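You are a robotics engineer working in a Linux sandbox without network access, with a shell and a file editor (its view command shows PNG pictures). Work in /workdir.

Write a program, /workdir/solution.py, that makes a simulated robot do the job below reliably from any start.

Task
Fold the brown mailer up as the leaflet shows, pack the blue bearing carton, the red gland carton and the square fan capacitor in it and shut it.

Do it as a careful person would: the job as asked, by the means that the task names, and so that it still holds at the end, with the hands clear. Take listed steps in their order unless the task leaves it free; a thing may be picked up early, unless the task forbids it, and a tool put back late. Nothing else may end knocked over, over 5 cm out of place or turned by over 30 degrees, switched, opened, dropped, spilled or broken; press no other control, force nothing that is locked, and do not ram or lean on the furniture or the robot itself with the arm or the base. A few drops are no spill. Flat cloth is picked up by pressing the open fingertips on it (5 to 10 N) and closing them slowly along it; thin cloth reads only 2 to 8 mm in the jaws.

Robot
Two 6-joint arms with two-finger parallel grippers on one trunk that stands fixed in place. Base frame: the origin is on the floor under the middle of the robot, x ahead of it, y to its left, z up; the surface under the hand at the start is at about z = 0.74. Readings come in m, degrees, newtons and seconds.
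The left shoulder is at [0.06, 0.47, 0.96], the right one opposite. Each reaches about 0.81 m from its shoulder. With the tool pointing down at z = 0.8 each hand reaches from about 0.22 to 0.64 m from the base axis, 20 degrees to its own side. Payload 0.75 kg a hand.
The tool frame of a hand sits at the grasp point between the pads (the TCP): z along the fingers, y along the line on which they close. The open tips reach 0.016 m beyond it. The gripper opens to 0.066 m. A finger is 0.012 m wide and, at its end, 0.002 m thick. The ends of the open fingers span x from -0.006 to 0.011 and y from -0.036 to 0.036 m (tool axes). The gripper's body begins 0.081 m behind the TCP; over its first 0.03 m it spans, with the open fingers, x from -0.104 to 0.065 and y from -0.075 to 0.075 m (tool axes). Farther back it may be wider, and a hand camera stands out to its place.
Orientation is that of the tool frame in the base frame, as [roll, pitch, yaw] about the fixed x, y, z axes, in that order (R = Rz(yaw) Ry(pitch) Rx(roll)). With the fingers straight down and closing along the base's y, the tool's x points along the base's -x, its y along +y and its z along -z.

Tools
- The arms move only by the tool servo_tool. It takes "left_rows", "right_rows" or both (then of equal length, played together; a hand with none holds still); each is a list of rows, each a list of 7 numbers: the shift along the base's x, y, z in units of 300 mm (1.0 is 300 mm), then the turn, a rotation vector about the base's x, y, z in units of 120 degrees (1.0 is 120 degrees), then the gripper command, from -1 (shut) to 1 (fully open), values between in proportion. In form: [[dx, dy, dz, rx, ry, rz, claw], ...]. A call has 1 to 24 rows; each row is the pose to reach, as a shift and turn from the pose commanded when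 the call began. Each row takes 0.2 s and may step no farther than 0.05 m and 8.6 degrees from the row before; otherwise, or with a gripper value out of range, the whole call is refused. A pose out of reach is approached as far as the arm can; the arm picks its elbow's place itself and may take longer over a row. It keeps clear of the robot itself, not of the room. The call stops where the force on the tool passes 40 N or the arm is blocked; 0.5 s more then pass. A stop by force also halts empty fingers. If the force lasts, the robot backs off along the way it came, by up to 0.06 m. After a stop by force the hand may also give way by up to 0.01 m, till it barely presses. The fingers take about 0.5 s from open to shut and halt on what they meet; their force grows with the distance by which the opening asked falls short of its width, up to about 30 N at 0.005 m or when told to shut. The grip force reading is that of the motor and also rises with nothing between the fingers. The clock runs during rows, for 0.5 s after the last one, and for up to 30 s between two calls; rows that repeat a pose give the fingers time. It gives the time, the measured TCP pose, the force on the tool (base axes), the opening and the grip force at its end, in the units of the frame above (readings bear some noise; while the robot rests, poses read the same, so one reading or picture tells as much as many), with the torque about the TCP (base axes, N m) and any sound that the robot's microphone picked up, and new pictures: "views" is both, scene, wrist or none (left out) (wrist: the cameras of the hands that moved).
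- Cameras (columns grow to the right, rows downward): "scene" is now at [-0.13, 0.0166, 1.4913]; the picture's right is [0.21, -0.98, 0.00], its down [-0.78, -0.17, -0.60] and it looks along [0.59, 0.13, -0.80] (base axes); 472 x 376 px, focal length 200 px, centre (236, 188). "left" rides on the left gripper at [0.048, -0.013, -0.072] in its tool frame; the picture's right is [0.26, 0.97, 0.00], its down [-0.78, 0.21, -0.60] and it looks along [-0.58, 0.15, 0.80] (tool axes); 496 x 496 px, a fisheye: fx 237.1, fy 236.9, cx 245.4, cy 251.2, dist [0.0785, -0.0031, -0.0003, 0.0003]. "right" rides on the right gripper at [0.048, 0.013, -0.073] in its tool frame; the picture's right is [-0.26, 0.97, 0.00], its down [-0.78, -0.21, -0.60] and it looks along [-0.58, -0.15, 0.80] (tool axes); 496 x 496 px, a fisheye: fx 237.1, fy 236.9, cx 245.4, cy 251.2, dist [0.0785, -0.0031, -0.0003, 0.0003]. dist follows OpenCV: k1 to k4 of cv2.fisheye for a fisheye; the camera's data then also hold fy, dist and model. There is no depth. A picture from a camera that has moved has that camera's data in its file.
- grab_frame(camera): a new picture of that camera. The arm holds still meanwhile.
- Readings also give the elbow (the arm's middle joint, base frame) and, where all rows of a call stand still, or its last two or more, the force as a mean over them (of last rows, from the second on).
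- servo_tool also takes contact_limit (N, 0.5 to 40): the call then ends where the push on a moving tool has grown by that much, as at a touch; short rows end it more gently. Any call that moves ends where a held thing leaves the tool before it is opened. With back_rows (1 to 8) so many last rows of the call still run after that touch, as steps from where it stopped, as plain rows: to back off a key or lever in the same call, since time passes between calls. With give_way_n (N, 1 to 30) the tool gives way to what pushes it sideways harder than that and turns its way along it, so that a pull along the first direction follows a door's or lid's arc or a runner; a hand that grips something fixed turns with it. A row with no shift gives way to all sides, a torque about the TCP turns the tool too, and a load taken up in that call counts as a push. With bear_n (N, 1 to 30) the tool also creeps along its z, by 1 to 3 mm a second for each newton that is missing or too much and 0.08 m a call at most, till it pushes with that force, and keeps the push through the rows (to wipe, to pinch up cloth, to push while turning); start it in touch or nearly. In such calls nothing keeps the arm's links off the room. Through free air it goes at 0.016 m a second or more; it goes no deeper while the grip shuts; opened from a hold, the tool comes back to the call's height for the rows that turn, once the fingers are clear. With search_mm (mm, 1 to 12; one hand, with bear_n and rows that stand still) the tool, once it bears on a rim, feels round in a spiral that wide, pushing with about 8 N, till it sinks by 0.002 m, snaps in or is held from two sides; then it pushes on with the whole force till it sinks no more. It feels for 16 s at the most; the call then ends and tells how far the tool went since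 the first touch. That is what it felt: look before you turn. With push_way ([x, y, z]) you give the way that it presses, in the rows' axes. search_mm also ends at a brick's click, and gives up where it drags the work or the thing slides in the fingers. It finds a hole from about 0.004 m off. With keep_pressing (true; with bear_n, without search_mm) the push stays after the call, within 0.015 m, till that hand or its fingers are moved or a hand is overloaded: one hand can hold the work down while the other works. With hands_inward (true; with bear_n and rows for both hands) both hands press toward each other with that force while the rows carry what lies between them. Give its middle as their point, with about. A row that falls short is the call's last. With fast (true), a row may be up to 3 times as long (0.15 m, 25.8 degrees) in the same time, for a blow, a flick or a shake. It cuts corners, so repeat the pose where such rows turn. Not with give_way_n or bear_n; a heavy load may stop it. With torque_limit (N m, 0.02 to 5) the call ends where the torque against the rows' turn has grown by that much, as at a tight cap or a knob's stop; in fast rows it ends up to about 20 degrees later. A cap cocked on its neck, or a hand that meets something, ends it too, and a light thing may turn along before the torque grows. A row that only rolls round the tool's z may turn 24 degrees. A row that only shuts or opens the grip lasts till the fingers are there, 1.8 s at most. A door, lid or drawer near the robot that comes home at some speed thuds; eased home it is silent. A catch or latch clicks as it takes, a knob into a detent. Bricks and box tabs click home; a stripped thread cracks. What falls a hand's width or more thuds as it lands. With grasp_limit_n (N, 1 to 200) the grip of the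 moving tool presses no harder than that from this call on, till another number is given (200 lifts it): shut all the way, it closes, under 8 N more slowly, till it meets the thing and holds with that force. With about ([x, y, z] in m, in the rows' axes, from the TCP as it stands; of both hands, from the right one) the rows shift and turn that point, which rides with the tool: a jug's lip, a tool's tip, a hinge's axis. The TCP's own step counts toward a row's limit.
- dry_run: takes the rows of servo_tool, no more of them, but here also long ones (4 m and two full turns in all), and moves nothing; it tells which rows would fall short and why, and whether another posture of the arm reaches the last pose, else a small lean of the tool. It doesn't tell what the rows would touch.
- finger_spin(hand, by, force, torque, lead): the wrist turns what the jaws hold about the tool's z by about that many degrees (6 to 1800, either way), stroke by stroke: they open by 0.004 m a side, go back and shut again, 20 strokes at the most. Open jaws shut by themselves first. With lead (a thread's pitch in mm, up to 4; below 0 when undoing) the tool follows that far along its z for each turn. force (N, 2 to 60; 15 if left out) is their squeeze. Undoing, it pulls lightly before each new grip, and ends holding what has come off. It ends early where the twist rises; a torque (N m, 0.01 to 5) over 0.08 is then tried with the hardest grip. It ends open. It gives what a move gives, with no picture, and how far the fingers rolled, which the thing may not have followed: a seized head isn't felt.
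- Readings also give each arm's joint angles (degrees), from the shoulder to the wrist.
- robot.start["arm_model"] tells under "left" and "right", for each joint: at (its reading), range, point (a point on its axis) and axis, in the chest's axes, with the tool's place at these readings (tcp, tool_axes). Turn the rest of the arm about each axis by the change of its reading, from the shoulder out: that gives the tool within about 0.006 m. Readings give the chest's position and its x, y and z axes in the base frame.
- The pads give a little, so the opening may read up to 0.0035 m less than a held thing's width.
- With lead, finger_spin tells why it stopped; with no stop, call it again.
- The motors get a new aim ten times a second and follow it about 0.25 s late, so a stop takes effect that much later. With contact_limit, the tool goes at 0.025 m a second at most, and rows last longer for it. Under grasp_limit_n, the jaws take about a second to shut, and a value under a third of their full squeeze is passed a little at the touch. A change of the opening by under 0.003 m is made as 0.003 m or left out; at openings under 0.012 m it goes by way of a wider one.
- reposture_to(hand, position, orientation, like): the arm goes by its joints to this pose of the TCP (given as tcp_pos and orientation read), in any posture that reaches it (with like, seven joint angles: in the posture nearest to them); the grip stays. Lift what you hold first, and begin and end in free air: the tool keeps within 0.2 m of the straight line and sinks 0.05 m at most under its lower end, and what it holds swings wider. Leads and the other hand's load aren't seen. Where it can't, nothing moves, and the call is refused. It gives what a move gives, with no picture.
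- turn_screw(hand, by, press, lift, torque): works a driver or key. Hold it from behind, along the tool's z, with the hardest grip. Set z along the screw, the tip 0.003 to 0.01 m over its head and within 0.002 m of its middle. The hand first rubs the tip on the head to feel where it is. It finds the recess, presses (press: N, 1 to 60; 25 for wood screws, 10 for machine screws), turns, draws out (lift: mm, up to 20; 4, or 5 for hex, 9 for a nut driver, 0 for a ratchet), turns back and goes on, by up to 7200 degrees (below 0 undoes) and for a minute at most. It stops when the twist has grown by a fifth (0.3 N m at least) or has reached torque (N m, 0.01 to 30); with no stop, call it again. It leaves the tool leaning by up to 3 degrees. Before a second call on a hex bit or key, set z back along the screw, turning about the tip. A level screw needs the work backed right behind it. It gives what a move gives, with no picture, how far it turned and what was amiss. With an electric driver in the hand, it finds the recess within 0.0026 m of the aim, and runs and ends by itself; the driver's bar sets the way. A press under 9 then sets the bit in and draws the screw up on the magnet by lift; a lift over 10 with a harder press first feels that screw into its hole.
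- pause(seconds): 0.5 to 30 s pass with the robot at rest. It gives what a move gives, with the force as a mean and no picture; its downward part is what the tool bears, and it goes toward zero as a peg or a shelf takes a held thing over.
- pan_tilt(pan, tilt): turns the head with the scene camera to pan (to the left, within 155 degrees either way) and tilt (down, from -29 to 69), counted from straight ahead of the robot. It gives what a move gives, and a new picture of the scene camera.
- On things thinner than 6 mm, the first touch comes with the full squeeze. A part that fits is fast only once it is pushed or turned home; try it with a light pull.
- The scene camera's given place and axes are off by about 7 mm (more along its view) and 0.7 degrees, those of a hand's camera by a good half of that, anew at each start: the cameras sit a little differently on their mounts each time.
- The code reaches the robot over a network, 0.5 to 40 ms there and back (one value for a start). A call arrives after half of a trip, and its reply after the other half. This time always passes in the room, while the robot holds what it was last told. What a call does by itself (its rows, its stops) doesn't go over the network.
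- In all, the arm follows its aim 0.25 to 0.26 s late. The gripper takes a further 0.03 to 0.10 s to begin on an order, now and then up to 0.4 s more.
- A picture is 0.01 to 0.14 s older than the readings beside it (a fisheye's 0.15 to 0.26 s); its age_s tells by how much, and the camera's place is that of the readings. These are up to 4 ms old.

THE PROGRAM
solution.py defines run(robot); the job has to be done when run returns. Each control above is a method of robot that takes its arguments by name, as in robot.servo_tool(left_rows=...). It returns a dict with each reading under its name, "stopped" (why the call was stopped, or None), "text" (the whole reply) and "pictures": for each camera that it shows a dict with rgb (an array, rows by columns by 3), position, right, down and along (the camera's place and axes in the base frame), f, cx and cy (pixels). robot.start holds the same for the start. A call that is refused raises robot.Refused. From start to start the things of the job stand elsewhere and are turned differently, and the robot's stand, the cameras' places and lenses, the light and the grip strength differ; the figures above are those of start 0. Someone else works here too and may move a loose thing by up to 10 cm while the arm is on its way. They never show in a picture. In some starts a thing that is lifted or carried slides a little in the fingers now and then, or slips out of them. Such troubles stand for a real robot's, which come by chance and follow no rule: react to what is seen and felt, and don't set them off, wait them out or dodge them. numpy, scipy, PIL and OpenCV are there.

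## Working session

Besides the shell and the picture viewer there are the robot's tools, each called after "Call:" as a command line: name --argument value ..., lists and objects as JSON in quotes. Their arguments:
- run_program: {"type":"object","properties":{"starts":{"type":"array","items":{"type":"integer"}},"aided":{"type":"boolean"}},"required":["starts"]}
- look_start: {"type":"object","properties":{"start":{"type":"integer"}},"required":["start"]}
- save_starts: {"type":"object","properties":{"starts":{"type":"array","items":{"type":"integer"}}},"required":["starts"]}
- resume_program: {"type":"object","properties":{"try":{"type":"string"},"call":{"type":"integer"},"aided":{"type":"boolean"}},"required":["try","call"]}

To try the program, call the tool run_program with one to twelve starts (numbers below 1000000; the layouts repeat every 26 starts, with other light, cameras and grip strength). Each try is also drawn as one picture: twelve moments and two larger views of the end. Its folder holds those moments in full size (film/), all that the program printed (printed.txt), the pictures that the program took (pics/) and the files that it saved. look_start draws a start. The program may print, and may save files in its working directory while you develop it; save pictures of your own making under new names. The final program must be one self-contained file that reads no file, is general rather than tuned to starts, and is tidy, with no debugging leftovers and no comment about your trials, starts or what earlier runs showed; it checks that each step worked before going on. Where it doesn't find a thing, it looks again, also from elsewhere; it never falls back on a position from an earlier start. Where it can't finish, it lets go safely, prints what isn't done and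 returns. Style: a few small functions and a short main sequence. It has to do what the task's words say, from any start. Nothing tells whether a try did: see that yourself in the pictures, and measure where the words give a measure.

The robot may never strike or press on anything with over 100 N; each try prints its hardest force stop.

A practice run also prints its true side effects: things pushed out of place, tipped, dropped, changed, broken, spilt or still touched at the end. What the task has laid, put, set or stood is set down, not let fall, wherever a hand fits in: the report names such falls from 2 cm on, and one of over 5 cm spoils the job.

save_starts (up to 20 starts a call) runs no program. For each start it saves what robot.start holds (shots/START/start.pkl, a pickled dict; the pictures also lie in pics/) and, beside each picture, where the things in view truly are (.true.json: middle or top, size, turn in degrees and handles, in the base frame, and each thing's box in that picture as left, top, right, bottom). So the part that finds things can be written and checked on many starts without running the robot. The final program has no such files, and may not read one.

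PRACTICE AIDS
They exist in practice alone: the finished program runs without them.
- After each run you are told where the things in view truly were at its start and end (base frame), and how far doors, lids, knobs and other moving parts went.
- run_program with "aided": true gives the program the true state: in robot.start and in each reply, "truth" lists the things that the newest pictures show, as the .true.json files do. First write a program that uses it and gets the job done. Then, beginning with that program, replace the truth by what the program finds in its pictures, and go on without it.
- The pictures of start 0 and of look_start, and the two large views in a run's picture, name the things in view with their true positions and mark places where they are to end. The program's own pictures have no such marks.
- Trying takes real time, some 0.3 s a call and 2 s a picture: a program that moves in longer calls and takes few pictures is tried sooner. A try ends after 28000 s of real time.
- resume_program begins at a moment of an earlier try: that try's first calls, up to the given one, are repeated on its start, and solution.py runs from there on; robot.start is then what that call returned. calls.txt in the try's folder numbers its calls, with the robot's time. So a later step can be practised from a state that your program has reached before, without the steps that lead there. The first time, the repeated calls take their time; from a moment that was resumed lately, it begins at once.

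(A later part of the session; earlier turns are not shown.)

View /workdir/v/scenes9.png

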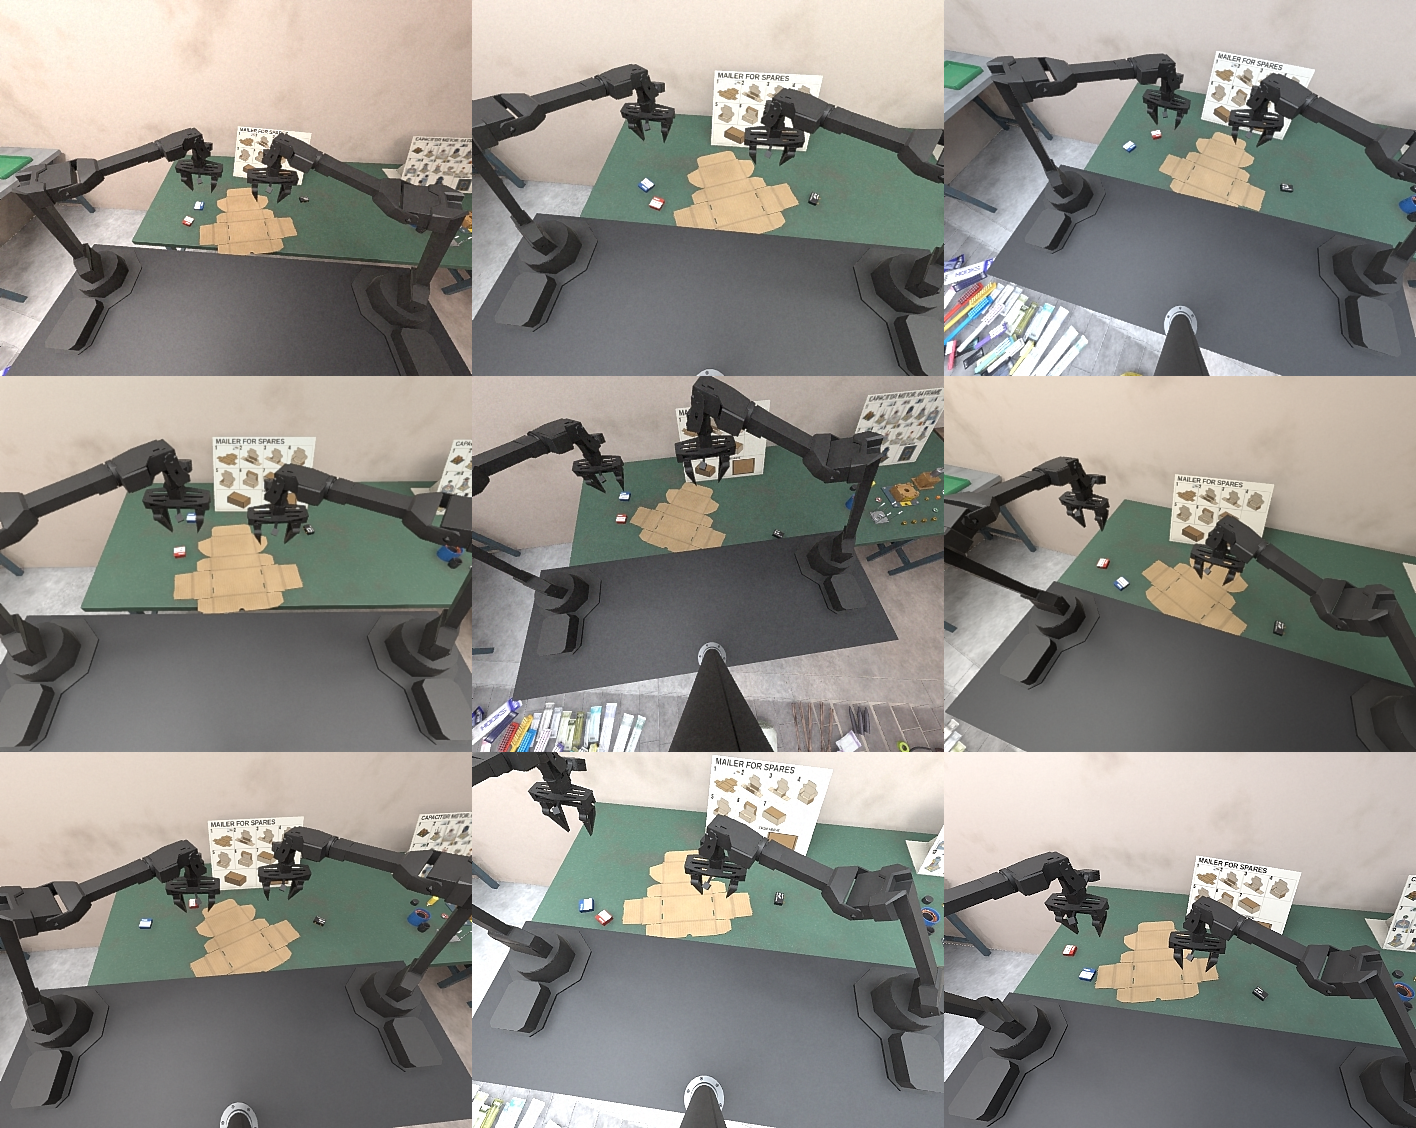

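View /workdir/v/scenes18.png

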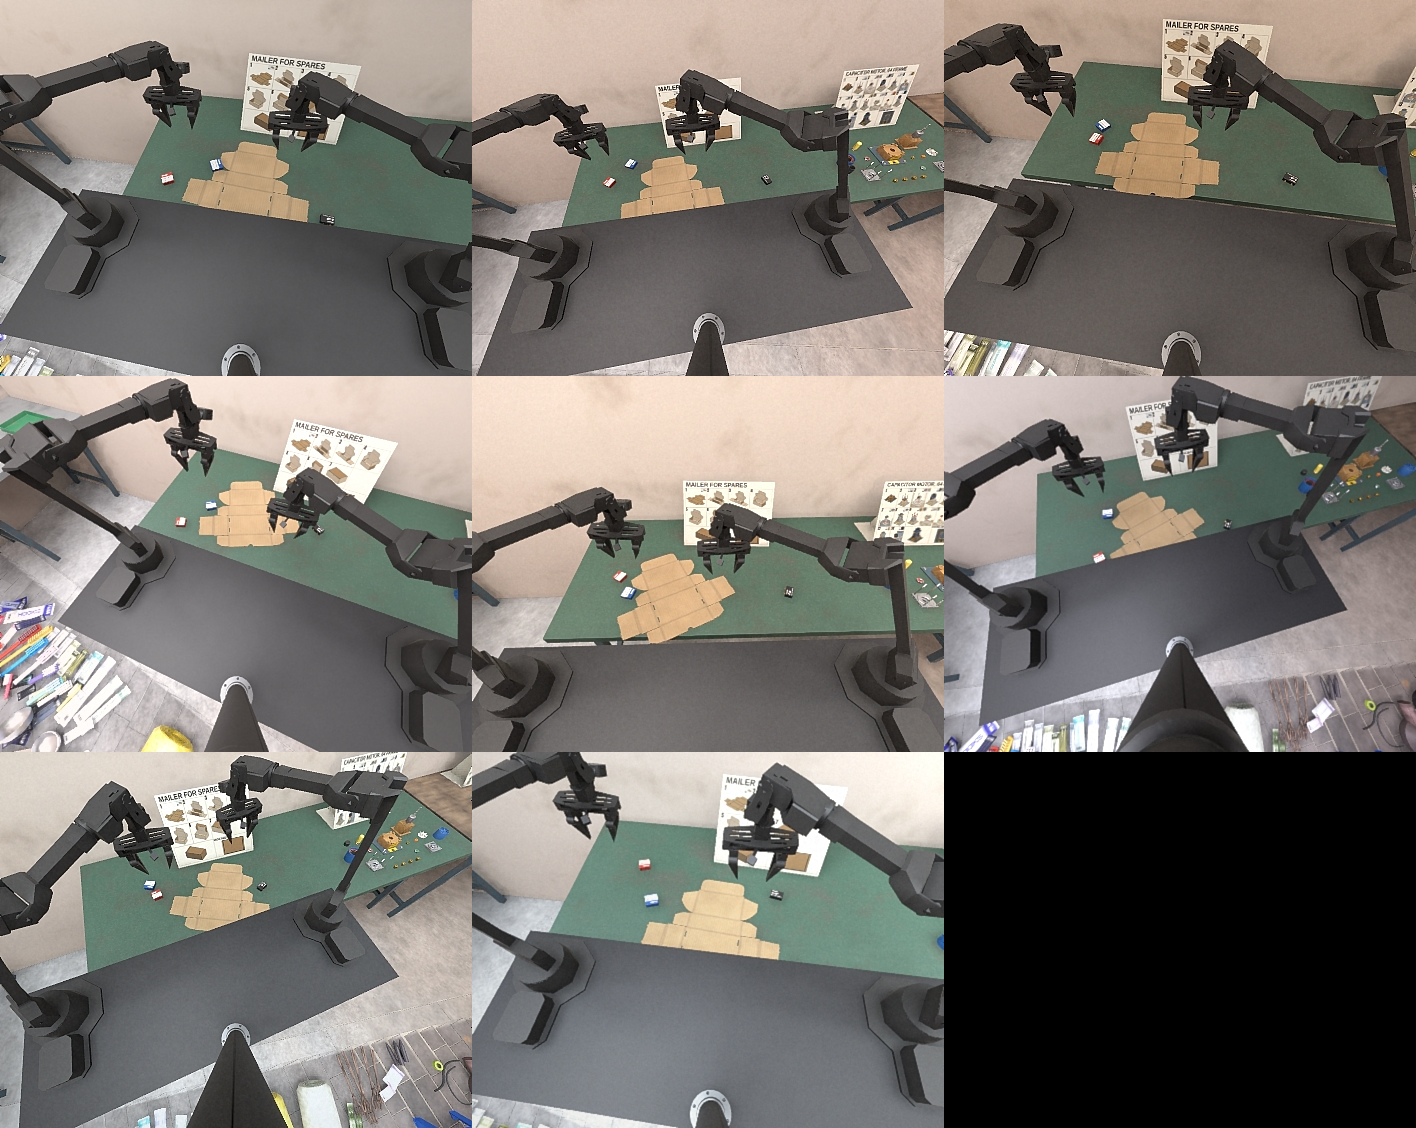

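```bash
cd /workdir; cat > solution.py <<'E'
import numpy as np, pickle, os, time
from scipy.spatial.transform import Rotation as Rot

def pose(r,h):
    return np.array(r[h+'_tcp_pos']), Rot.from_euler('xyz',r[h+'_orientation'],degrees=True)
DOWN=Rot.from_euler('xyz',[180,0,180],degrees=True)
class A:
    def __init__(s,robot):
        s.robot=robot; s.r=robot.start
        s.cmd={h:pose(s.r,h) for h in ('left','right')}
    def go(s,h,p,R,g=1,views='none',**k):
        p0,R0=s.cmd[h]
        d=np.array(p)-p0; w=(R*R0.inv()).as_rotvec(degrees=True)
        n=int(max(np.linalg.norm(d)/0.03,np.linalg.norm(w)/7))+1
        done=0
        while done<n:
            m=min(22,n-done)
            rows=[[*(d*i/n/0.3),*(w*i/n/120),g] for i in range(1,m+1)]
            rows+=[rows[-1]]*2
            done+=m
            s.r=s.robot.servo_tool(**{h+'_rows':rows},views=views if done==n else 'none',**k)
        s.cmd[h]=(np.array(p),R)
        print('goto',h,p,R.as_euler('xyz',degrees=True)); print(s.r['text'])
def run(robot):
    print(os.getcwd(),os.listdir('.'))
    print(robot.start.get('truth'))
    a=A(robot)
    a.go('left',[0.33,0.13,0.95],DOWN*Rot.from_euler('y',25,degrees=True),views='none')if 0 else None
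    R=Rot.from_euler('z',0,degrees=True)*DOWN*Rot.from_euler('y',45,degrees=True)
    print(R.as_matrix())
    for p in ([0.55,-0.02,0.90],[0.62,0.0,0.88],[0.63,0.05,0.90],[0.63,-0.10,0.90]):
        a.go('right',p,Rot.from_euler('z',15,degrees=True)*Rot.from_euler('y',-45,degrees=True)*DOWN,views='both')
    a.go('right',[0.35,-0.2,0.95],DOWN,views='both')
    a.go('left',[0.33,0.12,0.92],Rot.from_euler('y',30,degrees=True)*DOWN,views='both')
    a.go('left',[0.45,0.15,0.92],Rot.from_euler('y',30,degrees=True)*DOWN,views='both')
    print(a.r.keys()); print(a.r.get('truth'))
E
```

```text
(no output)
```

Call:
run_program --starts '[0]' --aided true

```text
start 0: the program ran to its end; ended at 16 s after 7 calls; force stops 0; side effects: none; picture: runs/003_start0/film.png
truly, at the start (base frame, m): brown mailer middle [0.3, 0.111, 0.741], turned -76.0 degrees; blue bearing carton middle [0.286, 0.407, 0.748], turned 1.0 degrees; brown mailer inside top [0.304, 0.112, 0.743], turned -76.0 degrees; red gland carton middle [0.512, 0.418, 0.749], turned -34.0 degrees; square fan capacitor middle [0.392, -0.282, 0.748], turned 19.0 degrees; brown mailer left lid wing middle [0.442, 0.261, 0.741], turned to 0.0 degrees (shut 90.0, open 0.0); brown mailer left back ear middle [0.354, 0.249, 0.741], turned to 0.0 degrees (shut 90.0, open 0.0); brown mailer left inner wall middle [0.251, 0.304, 0.741], turned to 0.0 degrees (shut 90.0, open 0.0); brown mailer left wall top middle [0.259, 0.271, 0.741], turned to 0.0 degrees (shut 90.0, open 0.0); brown mailer left outer wall middle [0.268, 0.237, 0.741], turned to -0.0 degrees (shut 90.0, open 0.0); brown mailer right front ear middle [0.246, -0.026, 0.741], turned to -0.0 degrees (shut 90.0, open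 0.0); brown mailer right outer wall middle [0.332, -0.015, 0.741], turned to -0.0 degrees (shut 90.0, open 0.0); brown mailer lid middle [0.469, 0.154, 0.741], turned to -0.0 degrees (shut 90.0, open 0.0); brown mailer right wall top middle [0.341, -0.049, 0.741], turned to 0.0 degrees (shut 90.0, open 0.0); brown mailer back wall middle [0.386, 0.133, 0.741], turned to -0.0 degrees (shut 90.0, open 0.0); brown mailer right inner wall middle [0.349, -0.082, 0.741], turned to 0.0 degrees (shut 90.0, open 0.0)
truly, at the end (base frame, m): brown mailer middle [0.3, 0.111, 0.741], turned -76.0 degrees; blue bearing carton middle [0.286, 0.407, 0.748], turned 1.0 degrees; brown mailer inside top [0.304, 0.112, 0.743], turned -76.0 degrees; red gland carton middle [0.512, 0.418, 0.749], turned -34.0 degrees; square fan capacitor middle [0.392, -0.282, 0.748], turned 19.0 degrees; brown mailer lid middle [0.469, 0.154, 0.741], turned to -0.0 degrees (shut 90.0, open 0.0); brown mailer back wall middle [0.386, 0.133, 0.741], turned to -0.0 degrees (shut 90.0, open 0.0); brown mailer tuck flap middle [0.549, 0.175, 0.741], turned to -0.0 degrees (shut 90.0, open 0.0); brown mailer left lid wing middle [0.442, 0.261, 0.741], turned to 0.0 degrees (shut 90.0, open 0.0); brown mailer right lid wing middle [0.497, 0.047, 0.741], turned to 0.0 degrees (shut 90.0, open 0.0); brown mailer left back ear middle [0.354, 0.249, 0.741], turned to 0.0 degrees (shut 90.0, open 0.0); brown mailer right back ear middle [0.414, 0.016, 0.741], turned to 0.0 degrees (shut 90.0, open 0.0); brown mailer right inner wall middle [0.349, -0.082, 0.741], turned to 0.0 degrees (shut 90.0, open 0.0); brown mailer left outer wall middle [0.268, 0.237, 0.741], turned to -0.0 degrees (shut 90.0, open 0.0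); brown mailer right outer wall middle [0.332, -0.015, 0.741], turned to -0.0 degrees (shut 90.0, open 0.0); brown mailer right wall top middle [0.341, -0.049, 0.741], turned to 0.0 degrees (shut 90.0, open 0.0)
truly, parts that move: brown mailer left lid wing turns from 90 (shut) to 0 (open) degrees: 0 at the start, 0 to 0 on the way, 0 at the end; brown mailer left back ear turns from 90 (shut) to 0 (open) degrees: 0 at the start, 0 to 0 on the way, 0 at the end; brown mailer left inner wall turns from 90 (shut) to 0 (open) degrees: 0 at the start, 0 to 0 on the way, 0 at the end; brown mailer left wall top turns from 90 (shut) to 0 (open) degrees: 0 at the start, 0 to 0 on the way, 0 at the end; brown mailer left outer wall turns from 90 (shut) to 0 (open) degrees: -0 at the start, -0 to -0 on the way, -0 at the end; brown mailer right front ear turns from 90 (shut) to 0 (open) degrees: -0 at the start, -0 to -0 on the way, -0 at the end; brown mailer right outer wall turns from 90 (shut) to 0 (open) degrees: -0 at the start, -0 to -0 on the way, -0 at the end; brown mailer lid turns from 90 (shut) to 0 (open) degrees: -0 at the start, -0 to -0 on the way, -0 at the end
 -34.0, 'tilt': 0, 'foot_top_z': [0.74, 0.758]}, {'name': 'square fan capacitor', 'centre': [0.392, -0.282, 0.748], 'size': [0.047, 0.037, 0.017], 'yaw': 19.0, 'tilt': 0, 'foot_top_z': [0.74, 0.757]}, {'name': 'brown mailer lid', 'centre': [0.469, 0.154, 0.741], 'moves': 'turns', 'axis': [0.25, -0.97, 0.0], 'pivot': [0.416, 0.141, 0.741], 'now': -0.0, 'shut_open': [90.0, 0.0]}, {'name': 'brown mailer back wall', 'centre': [0.386, 0.133, 0.741], 'moves': 'turns', 'axis': [0.25, -0.97, 0.0], 'pivot': [0.355, 0.125, 0.741], 'now': -0.0, 'shut_open': [90.0, 0.0]}, {'name': 'brown mailer tuck flap', 'centre':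 [0.549, 0.175, 0.741], 'handles': [[0.569, 0.18, 0.741]], 'moves': 'turns', 'axis': [0.25, -0.97, 0.0], 'pivot': [0.522, 0.168, 0.741], 'now': -0.0, 'shut_open': [90.0, 0.0]}, {'name': 'brown mailer left lid wing', 'centre': [0.442, 0.261, 0.741], 'handles': [[0.448, 0.286, 0.741]], 'moves': 'turns', 'axis': [0.97, 0.25, 0.0], 'pivot': [0.446, 0.238, 0.741], 'now': 0.0, 'shut_open': [90.0, 0.0]}, {'name': 'brown mailer right lid wing', 'centre': [0.497, 0.047, 0.741], 'handles': [[0.513, 0.028, 0.741]], 'moves': 'turns', 'axis': [-0.97, -0.25, 0.0], 'pivot': [0.489, 0.07, 0.741], 'now': 0.0, 'shut_open': [90.0, 0.0]}, {'name': 'brown mailer left back ear', 'centre': [0.354, 0.249, 0.741], 'handles': [[0.346, 0.267, 0.741]], 'moves': 'turns', 'axis': [0.97, 0.25, 0.0], 'pivot': [0.363, 0.225, 0.741], 'now': 0.0, 'shut_open': [90.0, 0.0]}, {'name': 'brown mailer right back ear', 'centre': [0.414, 0.016, 0.741], 'handles': [[0.415, -0.003, 0.741]], 'moves': 'turns', 'axis': [-0.97, -0.25, 0.0], 'pivot': [0.409, 0.041, 0.741], 'now': 0.0, 'shut_open': [90.0, 0.0]}, {'name': 'brown mailer right inner wall', 'centre': [0.349, -0.082, 0.741], 'handles': [[0.355, -0.104, 0.741]], 'moves': 'turns', 'axis': [-0.97, -0.25, 0.0], 'pivot': [0.342, -0.052, 0.741], 'now': 0.0, 'shut_open': [90.0, 0.0]}, {'name': 'brown mailer left outer wall', 'centre': [0.268, 0.237, 0.741], 'moves': 'turns', 'axis': [0.97, 0.25, 0.0], 'pivot': [0.276, 0.206, 0.741], 'now': -0.0, 'shut_open': [90.0, 0.0]}, {'name': 'brown mailer right outer wall', 'centre': [0.332, -0.015, 0.741], 'moves': 'turns', 'axis': [-0.97, -0.25, 0.0], 'pivot': [0.324, 0.016, 0.741], 'now': -0.0, 'shut_open': [90.0, 0.0]}, {'name': 'brown mailer right wall top', 'centre': [0.341, -0.049, 0.741], 'moves': 'turns', 'axis': [-0.97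, -0.25, 0.0], 'pivot': [0.34, -0.045, 0.741], 'now': 0.0, 'shut_open': [90.0, 0.0]}]
```

```bash
cd /workdir; ls -R runs/003_start0; cat runs/003_start0/calls.txt; cut -c1-400 runs/003_start0/printed.txt | head -70
```

```text
runs/003_start0:
calls.txt
film
film.png
pics
printed.txt
solution.py

runs/003_start0/film:
00_0s.png
01_3s.png
02_3s.png
03_5s.png
04_5s.png
05_8s.png
06_8s.png
07_11s.png
08_14s.png
09_16s.png
10_16s.png
11_16s.png

runs/003_start0/pics:
000_left.json
000_left.png
000_right.json
000_right.png
000_scene.json
000_scene.png
001_right.json
001_right.png
001_scene.json
001_scene.png
002_right.json
002_right.png
002_scene.json
002_scene.png
003_right.json
003_right.png
003_scene.json
003_scene.png
004_right.json
004_right.png
004_scene.json
004_scene.png
005_right.json
005_right.png
005_scene.json
005_scene.png
006_left.json
006_left.png
006_scene.json
006_scene.png
007_left.json
007_left.png
007_scene.json
007_scene.png
1 3.2 s servo_tool
2 4.7 s servo_tool
3 5.5 s servo_tool
4 7.7 s servo_tool
5 10.8 s servo_tool
6 13.6 s servo_tool
7 15.5 s servo_tool
/workdir/runs/003_start0 ['.link', 'solution.py', 'printed.txt', 'pics']
[{'name': 'brown mailer', 'centre': [0.3, 0.111, 0.741], 'size': [0.196, 0.113, 0.003], 'yaw': -76.0, 'tilt': 0, 'foot_top_z': [0.74, 0.743]}, {'name': 'blue bearing carton', 'centre': [0.286, 0.407, 0.748], 'size': [0.046, 0.046, 0.016], 'yaw': 1.0, 'tilt': 0, 'foot_top_z': [0.74, 0.756]}, {'name': 'brown mailer inside', 'top': [0.304, 0.112, 0.743], 'size': [0.152, 0.086], 'yaw': -76.0}, {'name'
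[[-7.07106781e-01  1.22464680e-16 -7.07106781e-01]
 [-2.46519033e-32  1.00000000e+00  1.73191211e-16]
 [ 7.07106781e-01  1.22464680e-16 -7.07106781e-01]]
goto right [0.55, -0.02, 0.9] [-180.   45. -165.]
t: 3.2
left_tcp_pos: [0.3866, 0.3585, 0.9788]
left_orientation: [179.7, -0.5, 179.9]
left_contact_force: [1.2, 0.0, 0.4]
left_mean force: [1.34, -0.11, 0.21]
left_moment: [-0.07, 0.1, -0.02]
left_width: 0.0661
left_grip_force: 0.0
left_joint angles: [18.9, -0.2, 0.0, 106.0, -0.1, 74.8, 18.8]
left_elbow: [0.1151, 0.451, 1.26]
right_tcp_pos: [0.5463, -0.0232, 0.9019]
right_orientation: [179.9, 44.1, -164.4]
right_contact_force: [-13.2, -13.7, 1.5]
right_mean force: [-11.28, -12.59, 1.84]
right_moment: [-0.25, 0.21, -0.23]
right_width: 0.0661
right_grip_force: 0.2
right_joint angles: [49.2, 44.5, 0.0, 62.3, -36.4, 40.3, 54.8]
right_elbow: [0.2248, -0.279, 1.1321]
right joints allow a turn about the tool's z of: [120.0, -230.0]
chest position: [0.0, 0.0, 0.9601]
chest axes: [[1.0, 0.0, 0.0], [0.0, 1.0, 0.0], [0.0, 0.0, 1.0]]
head pan, tilt: [12.2, 53.2]
goto right [0.62, 0.0, 0.88] [-180.   45. -165.]
t: 4.7
left_tcp_pos: [0.3866, 0.3584, 0.9788]
left_orientation: [179.7, -0.5, 179.9]
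left_contact_force: [1.3, 0.5, -0.4]
left_mean force: [1.18, 0.11, 0.27]
left_moment: [-0.04, 0.1, -0.02]
left_width: 0.0661
left_grip_force: 0.1
left_joint angles: [18.9, -0.2, 0.0, 106.0, -0.1, 74.8, 18.8]
left_elbow: [0.1151, 0.451, 1.26]
right_tcp_pos: [0.6173, -0.0009, 0.8854]
right_orientation: [178.8, 45.2, -164.8]
right_contact_force: [1.8, 1.2, 4.9]
right_mean force: [-7.07, -7.42, 2.75]
right_moment: [-0.09, -0.01, -0.06]
right_width: 0.0661
right_grip_force: 0.0
right_joint angles: [45.4, 68.5, 0.0, 19.2, -24.9, 53.5, 37.6]
right_elbow: [0.2709, -0.256, 1.014]
right joints allow a turn about the tool's z of: [130.0, -210.0]
chest position: [0.0, 0.0, 0.9601]
chest axes: [[1.0, 0.0, 0.0], [0.0, 1.0, 0.0], [0.0, 0.0, 1.0]]
head pan, tilt: [12.2, 53.2]
goto right [0.63, 0.05, 0.9] [-180.   45. -165.]
t: 5.5
left_tcp_pos: [0.3866, 0.3584, 0.9788]
left_orientation: [179.7, -0.5, 179.9]
left_contact_force: [1.4, -0.6, -0.4]
left_moment: [-0.04, 0.1, 0.0]
left_width: 0.0661
left_grip_force: 0.0
left_joint angles: [18.9, -0.2, 0.0, 106.0, -0.1, 74.8, 18.8]
left_elbow: [0.1151, 0.451, 1.26]
right_tcp_pos: [0.6169, -0.0014, 0.8806]
right_orientation: [179.2, 44.7, -164.5]
right_contact_force: [-11.7, -13.7, 1.9]
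right_moment: [0.23, -0.33, 0.12]
right_width: 0.0661
right_grip_force: 0.1
right_joint angles: [45.4, 69.4, 0.0, 18.1, -24.6, 54.2, 37.1]
```

View /workdir/runs/003_start0/film.png

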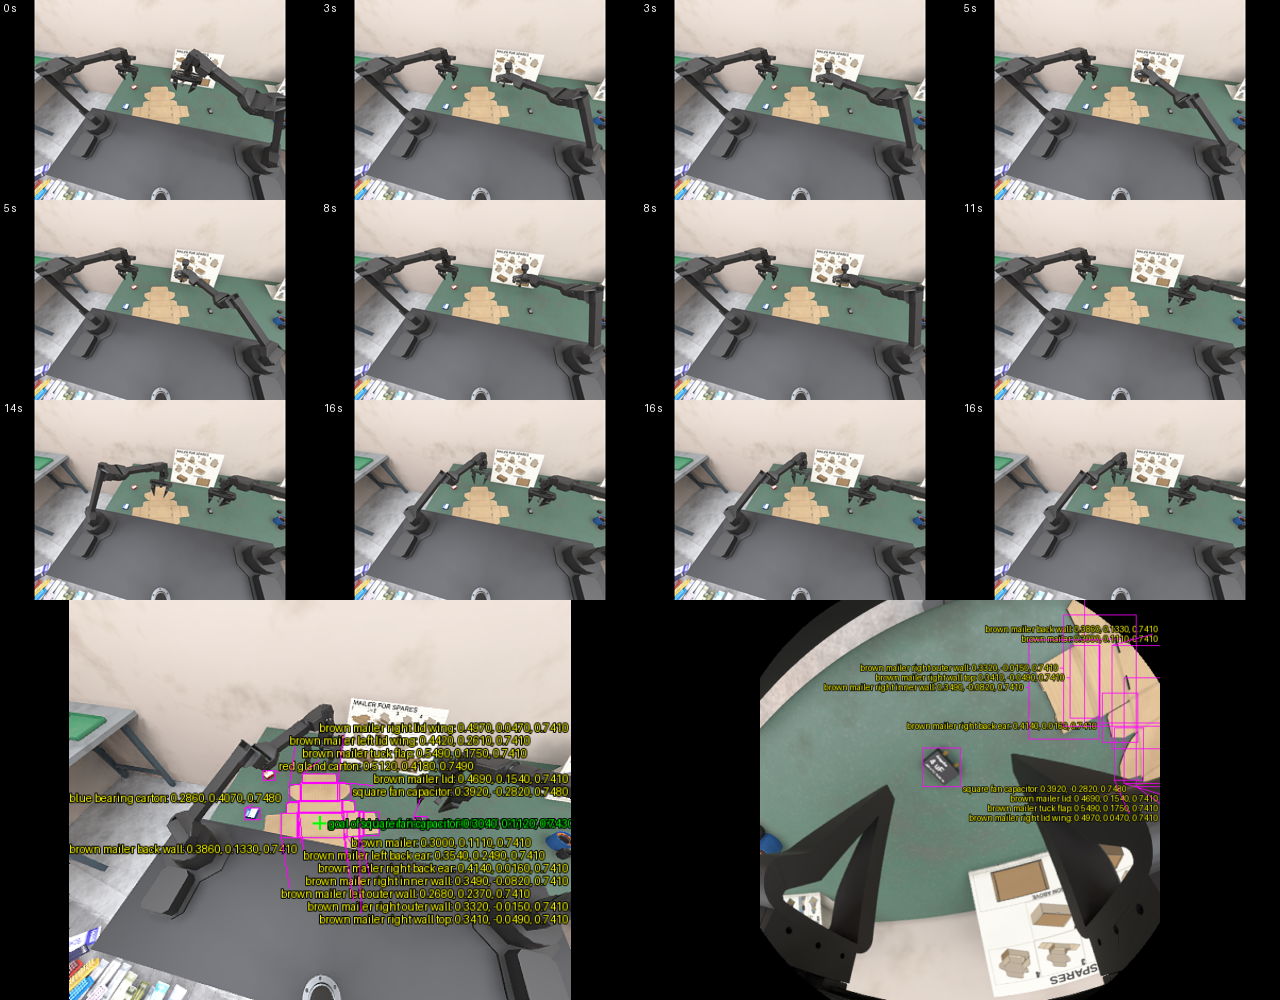

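```bash
cd /workdir; cat > mont.py <<'E'
import sys
from PIL import Image, ImageDraw
def mont(files,out,cols=3,scale=1,rot=False):
    ims=[Image.open(f).convert('RGB') for f in files]
    ims=[im.rotate(180) if ('left' in f or 'right' in f) and rot else im for im,f in zip(ims,files)]
    w=int(max(i.width for i in ims)*scale); h=int(max(i.height for i in ims)*scale)
    rows=(len(ims)+cols-1)//cols
    W=Image.new('RGB',(w*cols,h*rows))
    for j,(im,f) in enumerate(zip(ims,files)):
        im=im.resize((int(im.width*scale),int(im.height*scale)),Image.BICUBIC)
        ImageDraw.Draw(im).text((2,2),f.split('/')[-1][:-4],fill=(255,255,0))
        W.paste(im,((j%cols)*w,(j//cols)*h))
    W.save(out)
if __name__=='__main__':
    mont(sys.argv[4:],sys.argv[1],int(sys.argv[2]),float(sys.argv[3]),True)
E
python3 mont.py v/a.png 2 1.5 runs/003_start0/pics/00{1,2}_right.png runs/003_start0/pics/00{6,7}_left.png; grep -n -i -A3 "short\|stopp" runs/003_start0/printed.txt | cut -c1-400 | head -20
```

```text
72:right hand out of reach, approached as far as the arm can: row 1 (row 1: joint 2 at its end (1 is at the shoulder); short by 0.026 m and 0.0 degrees)
73-right joints allow a turn about the tool's z of: [130.0, -210.0]
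74-chest position: [0.0, 0.0, 0.9601]
75-chest axes: [[1.0, 0.0, 0.0], [0.0, 1.0, 0.0], [0.0, 0.0, 1.0]]
--
173:dict_keys(['stopped', 'text', 't', 'left_tcp_pos', 'left_orientation', 'left_contact_force', 'left_mean force', 'left_moment', 'left_width', 'left_grip_force', 'left_joint angles', 'left_elbow', 'right_tcp_pos', 'right_orientation', 'right_contact_force', 'right_mean force', 'right_moment', 'right_width', 'right_grip_force', 'right_joint angles', 'right_elbow', "left joints allow a turn about 
174-[{'name': 'brown mailer', 'centre': [0.3, 0.111, 0.741], 'size': [0.196, 0.113, 0.003], 'yaw': -76.0, 'tilt': 0, 'foot_top_z': [0.74, 0.743]}, {'name': 'blue bearing carton', 'centre': [0.286, 0.407, 0.748], 'size': [0.046, 0.046, 0.016], 'yaw': 1.0, 'tilt': 0, 'foot_top_z': [0.74, 0.756]}, {'name': 'brown mailer inside', 'top': [0.304, 0.112, 0.743], 'size': [0.152, 0.086], 'yaw': -76.0}, {'n
```

View /workdir/v/a.png

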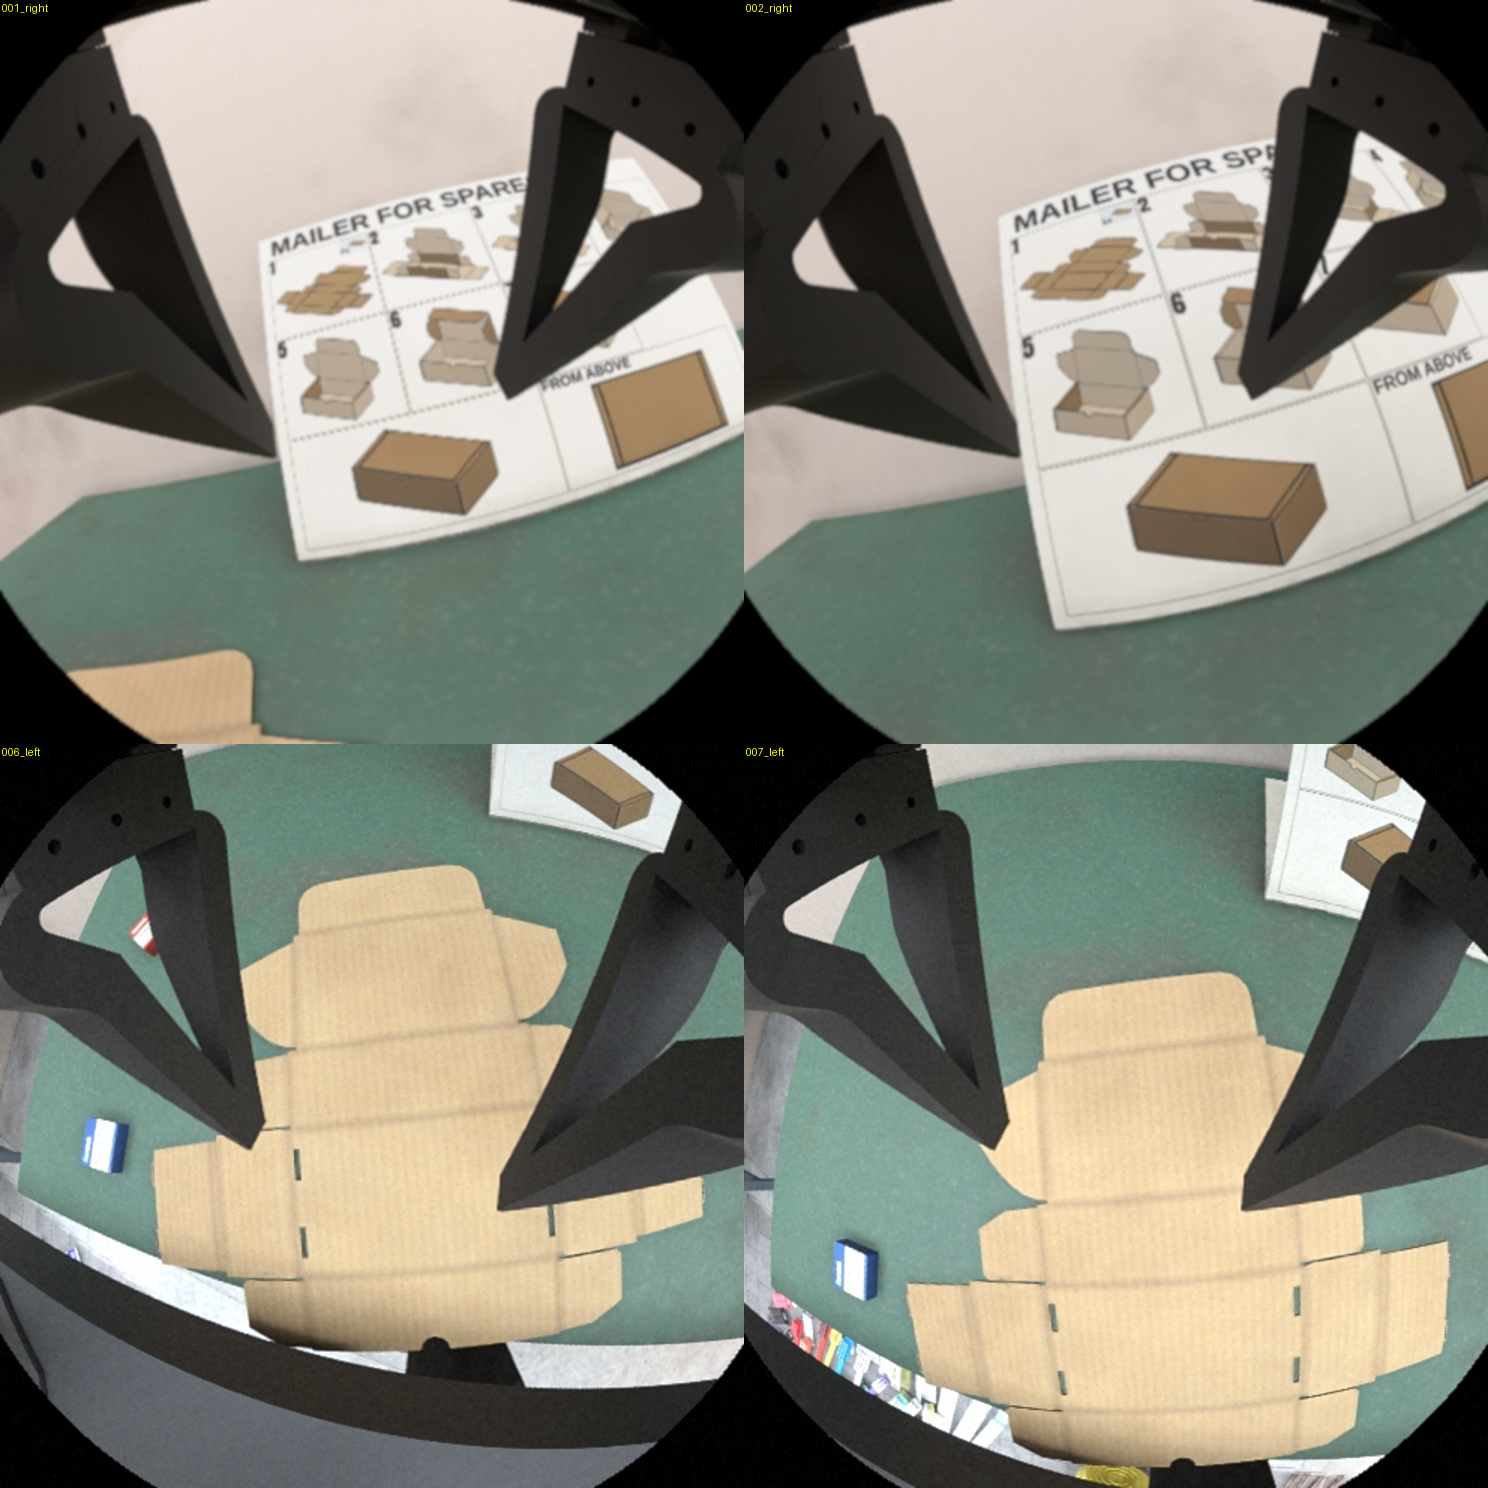

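```bash
cd /workdir
cat > kin.py <<'E'
import numpy as np
from scipy.spatial.transform import Rotation as Rot
D=np.radians
def rot(ax,deg):
    ax={'x':[1,0,0],'y':[0,1,0],'z':[0,0,1]}.get(ax,ax) if isinstance(ax,str) else ax
    return Rot.from_rotvec(np.array(ax,float)/np.linalg.norm(ax)*D(deg)).as_matrix()
def T_(R=np.eye(3),p=(0,0,0)):
    T=np.eye(4); T[:3,:3]=R; T[:3,3]=p; return T
inv=np.linalg.inv
DOWN=np.diag([-1.,1,-1])
def read(r,h): return T_(Rot.from_euler('xyz',r[h+'_orientation'],degrees=True).as_matrix(),r[h+'_tcp_pos'])
class Kin:
    def __init__(s,m):
        k=[0,1,3,4,5,6]
        s.at=np.array(m['at'])[k]; s.rng=np.array(m['range'])[k]
        s.pt=np.array(m['point'])[k]+[0,0,0.9601]; s.ax=np.array(m['axis'])[k]
        s.T0=T_(Rot.from_matrix(np.array(m['tool_axes']).T).as_matrix(),np.array(m['tcp'])+[0,0,0.9601])
    def fk(s,q,full=False):
        T=np.eye(4); P=[];A=[]
        for i in range(6):
            P.append(T[:3,:3]@s.pt[i]+T[:3,3]);A.append(T[:3,:3]@s.ax[i])
            R=rot(s.ax[i],q[i]-s.at[i]); T=T@T_(R,s.pt[i]-R@s.pt[i])
        return (T@s.T0,np.array(P),np.array(A)) if full else T@s.T0
def cam_T(p): 
    R=np.array([p['right'],p['down'],p['along']]).T
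    return T_(Rot.from_matrix(R).as_matrix(),p['position'])
def project(pic,Pc):
    Pc=np.asarray(Pc,float)
    if 'dist' not in pic:
        return Pc[...,:2]/Pc[...,2:]*pic['f']+[pic['cx'],pic['cy']]
    r=np.hypot(Pc[...,0],Pc[...,1])+1e-12; t=np.arctan2(r,Pc[...,2]); k=pic['dist']; t2=t*t
    td=t*(1+t2*(k[0]+t2*(k[1]+t2*(k[2]+t2*k[3]))))
    return Pc[...,:2]*(td/r)[...,None]*[pic['f'],pic['fy']]+[pic['cx'],pic['cy']]
def rays(pic,px):
    px=np.asarray(px,float)
    if 'dist' not in pic:
        d=np.concatenate([(px-[pic['cx'],pic['cy']])/pic['f'],np.ones(px.shape[:-1]+(1,))],-1)
        return d/np.linalg.norm(d,axis=-1,keepdims=True)
    m=(px-[pic['cx'],pic['cy']])/[pic['f'],pic['fy']]; td=np.linalg.norm(m,axis=-1)+1e-12; t=td.copy(); k=pic['dist']
    for _ in range(8):
        t2=t*t; t=td/(1+t2*(k[0]+t2*(k[1]+t2*(k[2]+t2*k[3]))))
    return np.concatenate([m*(np.sin(t)/td)[...,None],np.cos(t)[...,None]],-1)
def app(T,P): return np.asarray(P,float)@T[:3,:3].T+T[:3,3]
def load(f):
    import json
    from PIL import Image
    p=json.load(open(f+'.json')); p['rgb']=np.array(Image.open(f+'.png').convert('RGB')); return p
E
cat > solution.py <<'E'
import sys; sys.path.insert(0,'/workdir')
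import numpy as np, pickle, os, time
from kin import *
class A:
    def __init__(s,robot):
        s.robot=robot; s.r=robot.start; s.log=[]
        s.cmd={h:read(s.r,h) for h in ('left','right')}
    def go(s,h,p,R,g=1,views='none',**k):
        T=s.cmd[h]
        d=np.array(p)-T[:3,3]; w=Rot.from_matrix(R@T[:3,:3].T).as_rotvec(degrees=True)
        n=int(max(np.linalg.norm(d)/0.03,np.linalg.norm(w)/7))+1
        done=0
        while done<n:
            m=min(21,n-done)
            rows=[[*(d*i/n/0.3),*(w*i/n/120),g] for i in range(1,m+1)]
            rows+=[rows[-1]]*3
            done+=m
            s.r=s.robot.servo_tool(**{h+'_rows':rows},views=views if done==n else 'none',**k)
        s.cmd[h]=T_(R,p)
        s.log.append((h,s.cmd[h],s.r))
        print('goto',h,p,s.r[h+'_tcp_pos'],s.r[h+'_joint angles'],[l for l in s.r['text'].split('\n') if 'reach' in l or 'stop' in l])
def run(robot):
    a=A(robot)
    # leaflet
    for p,pit in (([0.58,-0.04,1.0],-35),([0.58,-0.06,0.95],-35),([0.62,-0.13,0.96],-35)):
        a.go('right',p,rot('z',15)@rot('y',pit)@DOWN,views='wrist')
    a.go('right',[0.35,-0.25,0.95],DOWN)
    for p,yaw,pit in (([0.33,0.12,0.92],0,30),([0.45,0.15,0.92],0,30),([0.27,0.22,0.85],-30,20),([0.35,0.22,0.85],-60,20),([0.42,0.25,0.85],-60,20),([0.50,0.22,0.85],-60,20),([0.35,0.12,0.85],-90,0),([0.30,0.2,0.87],-90,-20),([0.40,0.2,0.87],-120,0),([0.30,0.15,0.82],-45,0)):
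        a.go('left',p,rot('z',yaw)@rot('y',pit)@DOWN,views='both')
    a.go('left',[0.36,0.13,0.95],DOWN,views='wrist')
    a.go('right',[0.36,-0.07,0.97],rot('z',90)@rot('y',-35)@DOWN,views='both')
    a.go('left',[0.36,0.13,0.95],rot('z',-90)@DOWN,views='wrist')
    a.go('right',[0.36,-0.07,0.97],rot('z',90)@rot('y',-35)@DOWN,views='both')
    a.go('left',[0.36,0.13,0.95],rot('z',-90)@DOWN,g=-1,views='wrist')
    a.go('left',[0.36,0.13,0.95],rot('z',0)@DOWN,g=-1,views='wrist')
    a.go('right',[0.36,-0.07,0.97],rot('z',90)@rot('y',-35)@DOWN,views='both')
    a.go('right',[0.36,-0.12,0.90],rot('z',150)@rot('y',-15)@DOWN,views='both')
    pickle.dump((robot.start,a.log),open('log.pkl','wb'))
E
```

```text
(no output)
```

Call:
run_program --starts '[0]'

```text
start 0: the program ran to its end; ended at 54 s after 22 calls; force stops 0; side effects: none; picture: runs/004_start0/film.png
truly, at the start (base frame, m): brown mailer middle [0.3, 0.111, 0.741], turned -76.0 degrees; blue bearing carton middle [0.286, 0.407, 0.748], turned 1.0 degrees; brown mailer inside top [0.304, 0.112, 0.743], turned -76.0 degrees; red gland carton middle [0.512, 0.418, 0.749], turned -34.0 degrees; square fan capacitor middle [0.392, -0.282, 0.748], turned 19.0 degrees; brown mailer left lid wing middle [0.442, 0.261, 0.741], turned to 0.0 degrees (shut 90.0, open 0.0); brown mailer left back ear middle [0.354, 0.249, 0.741], turned to 0.0 degrees (shut 90.0, open 0.0); brown mailer left inner wall middle [0.251, 0.304, 0.741], turned to 0.0 degrees (shut 90.0, open 0.0); brown mailer left wall top middle [0.259, 0.271, 0.741], turned to 0.0 degrees (shut 90.0, open 0.0); brown mailer left outer wall middle [0.268, 0.237, 0.741], turned to -0.0 degrees (shut 90.0, open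 0.0); brown mailer right front ear middle [0.246, -0.026, 0.741], turned to -0.0 degrees (shut 90.0, open 0.0); brown mailer right outer wall middle [0.332, -0.015, 0.741], turned to -0.0 degrees (shut 90.0, open 0.0); brown mailer lid middle [0.469, 0.154, 0.741], turned to -0.0 degrees (shut 90.0, open 0.0); brown mailer right wall top middle [0.341, -0.049, 0.741], turned to 0.0 degrees (shut 90.0, open 0.0); brown mailer back wall middle [0.386, 0.133, 0.741], turned to -0.0 degrees (shut 90.0, open 0.0); brown mailer right inner wall middle [0.349, -0.082, 0.741], turned to 0.0 degrees (shut 90.0, open 0.0)
truly, at the end (base frame, m): brown mailer middle [0.3, 0.111, 0.741], turned -76.0 degrees; blue bearing carton middle [0.286, 0.407, 0.748], turned 1.0 degrees; brown mailer inside top [0.304, 0.112, 0.743], turned -76.0 degrees; red gland carton middle [0.512, 0.418, 0.749], turned -34.0 degrees; square fan capacitor middle [0.392, -0.282, 0.748], turned 19.0 degrees; brown mailer right inner wall middle [0.349, -0.082, 0.741], turned to 0.0 degrees (shut 90.0, open 0.0); brown mailer right wall top middle [0.341, -0.049, 0.741], turned to 0.0 degrees (shut 90.0, open 0.0); brown mailer right outer wall middle [0.332, -0.015, 0.741], turned to -0.0 degrees (shut 90.0, open 0.0); brown mailer back wall middle [0.386, 0.133, 0.741], turned to -0.0 degrees (shut 90.0, open 0.0); brown mailer right front ear middle [0.246, -0.026, 0.741], turned to -0.0 degrees (shut 90.0, open 0.0); brown mailer right back ear middle [0.414, 0.016, 0.741], turned to 0.0 degrees (shut 90.0, open 0.0); brown mailer lid middle [0.469, 0.154, 0.741], turned to -0.0 degrees (shut 90.0, open 0.0); brown mailer left back ear middle [0.354, 0.249, 0.741], turned to 0.0 degrees (shut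 90.0, open 0.0); brown mailer left outer wall middle [0.268, 0.237, 0.741], turned to -0.0 degrees (shut 90.0, open 0.0); brown mailer left lid wing middle [0.442, 0.261, 0.741], turned to 0.0 degrees (shut 90.0, open 0.0); brown mailer front wall middle [0.215, 0.09, 0.741], turned to 0.0 degrees (shut 90.0, open 0.0)
truly, parts that move: brown mailer left lid wing turns from 90 (shut) to 0 (open) degrees: 0 at the start, 0 to 0 on the way, 0 at the end; brown mailer left back ear turns from 90 (shut) to 0 (open) degrees: 0 at the start, 0 to 0 on the way, 0 at the end; brown mailer left inner wall turns from 90 (shut) to 0 (open) degrees: 0 at the start, 0 to 0 on the way, 0 at the end; brown mailer left wall top turns from 90 (shut) to 0 (open) degrees: 0 at the start, 0 to 0 on the way, 0 at the end; brown mailer left outer wall turns from 90 (shut) to 0 (open) degrees: -0 at the start, -0 to -0 on the way, -0 at the end; brown mailer right front ear turns from 90 (shut) to 0 (open) degrees: -0 at the start, -0 to -0 on the way, -0 at the end; brown mailer right outer wall turns from 90 (shut) to 0 (open) degrees: -0 at the start, -0 to -0 on the way, -0 at the end; brown mailer lid turns from 90 (shut) to 0 (open) degrees: -0 at the start, -0 to -0 on the way, -0 at the end
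goto right [0.58, -0.04, 1.0] [0.5718, -0.0398, 1.0049] [44.5, 56.3, 0.0, 15.5, -15.6, 77.9, 28.7] ['right hand out of reach, approached as far as the arm can: row 10 (row 10: the arm is stretched; short by 0.008 m and 1.0 degrees)']
goto right [0.58, -0.06, 0.95] [0.567, -0.0637, 0.921] [43.1, 46.6, 0.0, 49.2, -17.3, 57.5, 33.4] []
goto right [0.62, -0.13, 0.96] [0.6109, -0.1338, 0.9368] [34.5, 42.7, 0.0, 53.7, -12.4, 54.1, 23.9] []
goto right [0.35, -0.25, 0.95] [0.3436, -0.2518, 0.9509] [37.0, 4.0, 0.0, 106.4, 1.0, 70.6, 36.6] []
goto left [0.33, 0.12, 0.92] [0.3299, 0.1226, 0.9229] [43.4, 34.1, 0.0, 71.0, 19.7, 97.1, 42.1] []
goto left [0.45, 0.15, 0.92] [0.4495, 0.1498, 0.9202] [33.4, 58.0, 0.0, 27.2, 17.9, 119.4, 38.7] []
goto left [0.27, 0.22, 0.85] [0.2703, 0.2226, 0.8446] [46.1, 20.5, 0.0, 108.7, 6.2, 71.3, 13.7] []
goto left [0.35, 0.22, 0.85] [0.3476, 0.221, 0.8501] [43.4, 27.4, 0.0, 94.9, -5.1, 76.7, -14.6] []
goto left [0.42, 0.25, 0.85] [0.4164, 0.2492, 0.8482] [35.3, 33.5, 0.0, 84.5, -7.6, 80.2, -22.2] []
goto left [0.5, 0.22, 0.85] [0.4983, 0.219, 0.8483] [33.0, 51.6, 0.0, 50.5, -8.2, 95.8, -26.6] []
goto left [0.35, 0.12, 0.85] [0.3503, 0.1255, 0.8381] [49.6, 29.7, 0.0, 91.1, 0.8, 61.5, -40.5] []
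goto left [0.3, 0.2, 0.87] [0.299, 0.1991, 0.8654] [39.7, 6.6, 0.0, 124.6, 25.5, 40.2, -68.7] []
goto left [0.4, 0.2, 0.87] [0.3959, 0.2027, 0.8723] [38.0, 22.3, 0.0, 96.2, 1.2, 62.5, -82.3] []
goto left [0.3, 0.15, 0.82] [0.2996, 0.1531, 0.8205] [52.7, 22.5, 0.0, 107.9, 0.5, 49.9, 7.2] []
goto left [0.36, 0.13, 0.95] [0.3561, 0.1305, 0.9434] [49.1, 20.9, 0.0, 83.7, -0.4, 76.1, 48.7] []
goto right [0.36, -0.07, 0.97] [0.3514, -0.0743, 0.9768] [43.7, 13.1, 0.0, 95.7, 32.5, 51.9, -62.1] []
goto left [0.36, 0.13, 0.95] [0.359, 0.1311, 0.9478] [48.2, 20.9, 0.0, 82.9, 0.8, 76.8, -41.9] []
goto right [0.36, -0.07, 0.97] [0.3516, -0.0738, 0.9771] [43.7, 13.2, 0.0, 95.5, 32.6, 52.0, -62.1] []
goto left [0.36, 0.13, 0.95] [0.3593, 0.131, 0.9479] [48.2, 20.9, 0.0, 82.8, 0.8, 76.8, -41.9] []
goto left [0.36, 0.13, 0.95] [0.3605, 0.1315, 0.9463] [48.6, 21.0, 0.0, 83.1, -0.5, 76.3, 48.6] []
goto right [0.36, -0.07, 0.97] [0.3517, -0.0734, 0.977] [43.7, 13.3, 0.0, 95.4, 32.6, 52.1, -62.1] []
goto right [0.36, -0.12, 0.9] [0.3504, -0.1228, 0.908] [44.0, 26.5, 0.0, 83.1, 14.3, 76.7, -109.7] []
```

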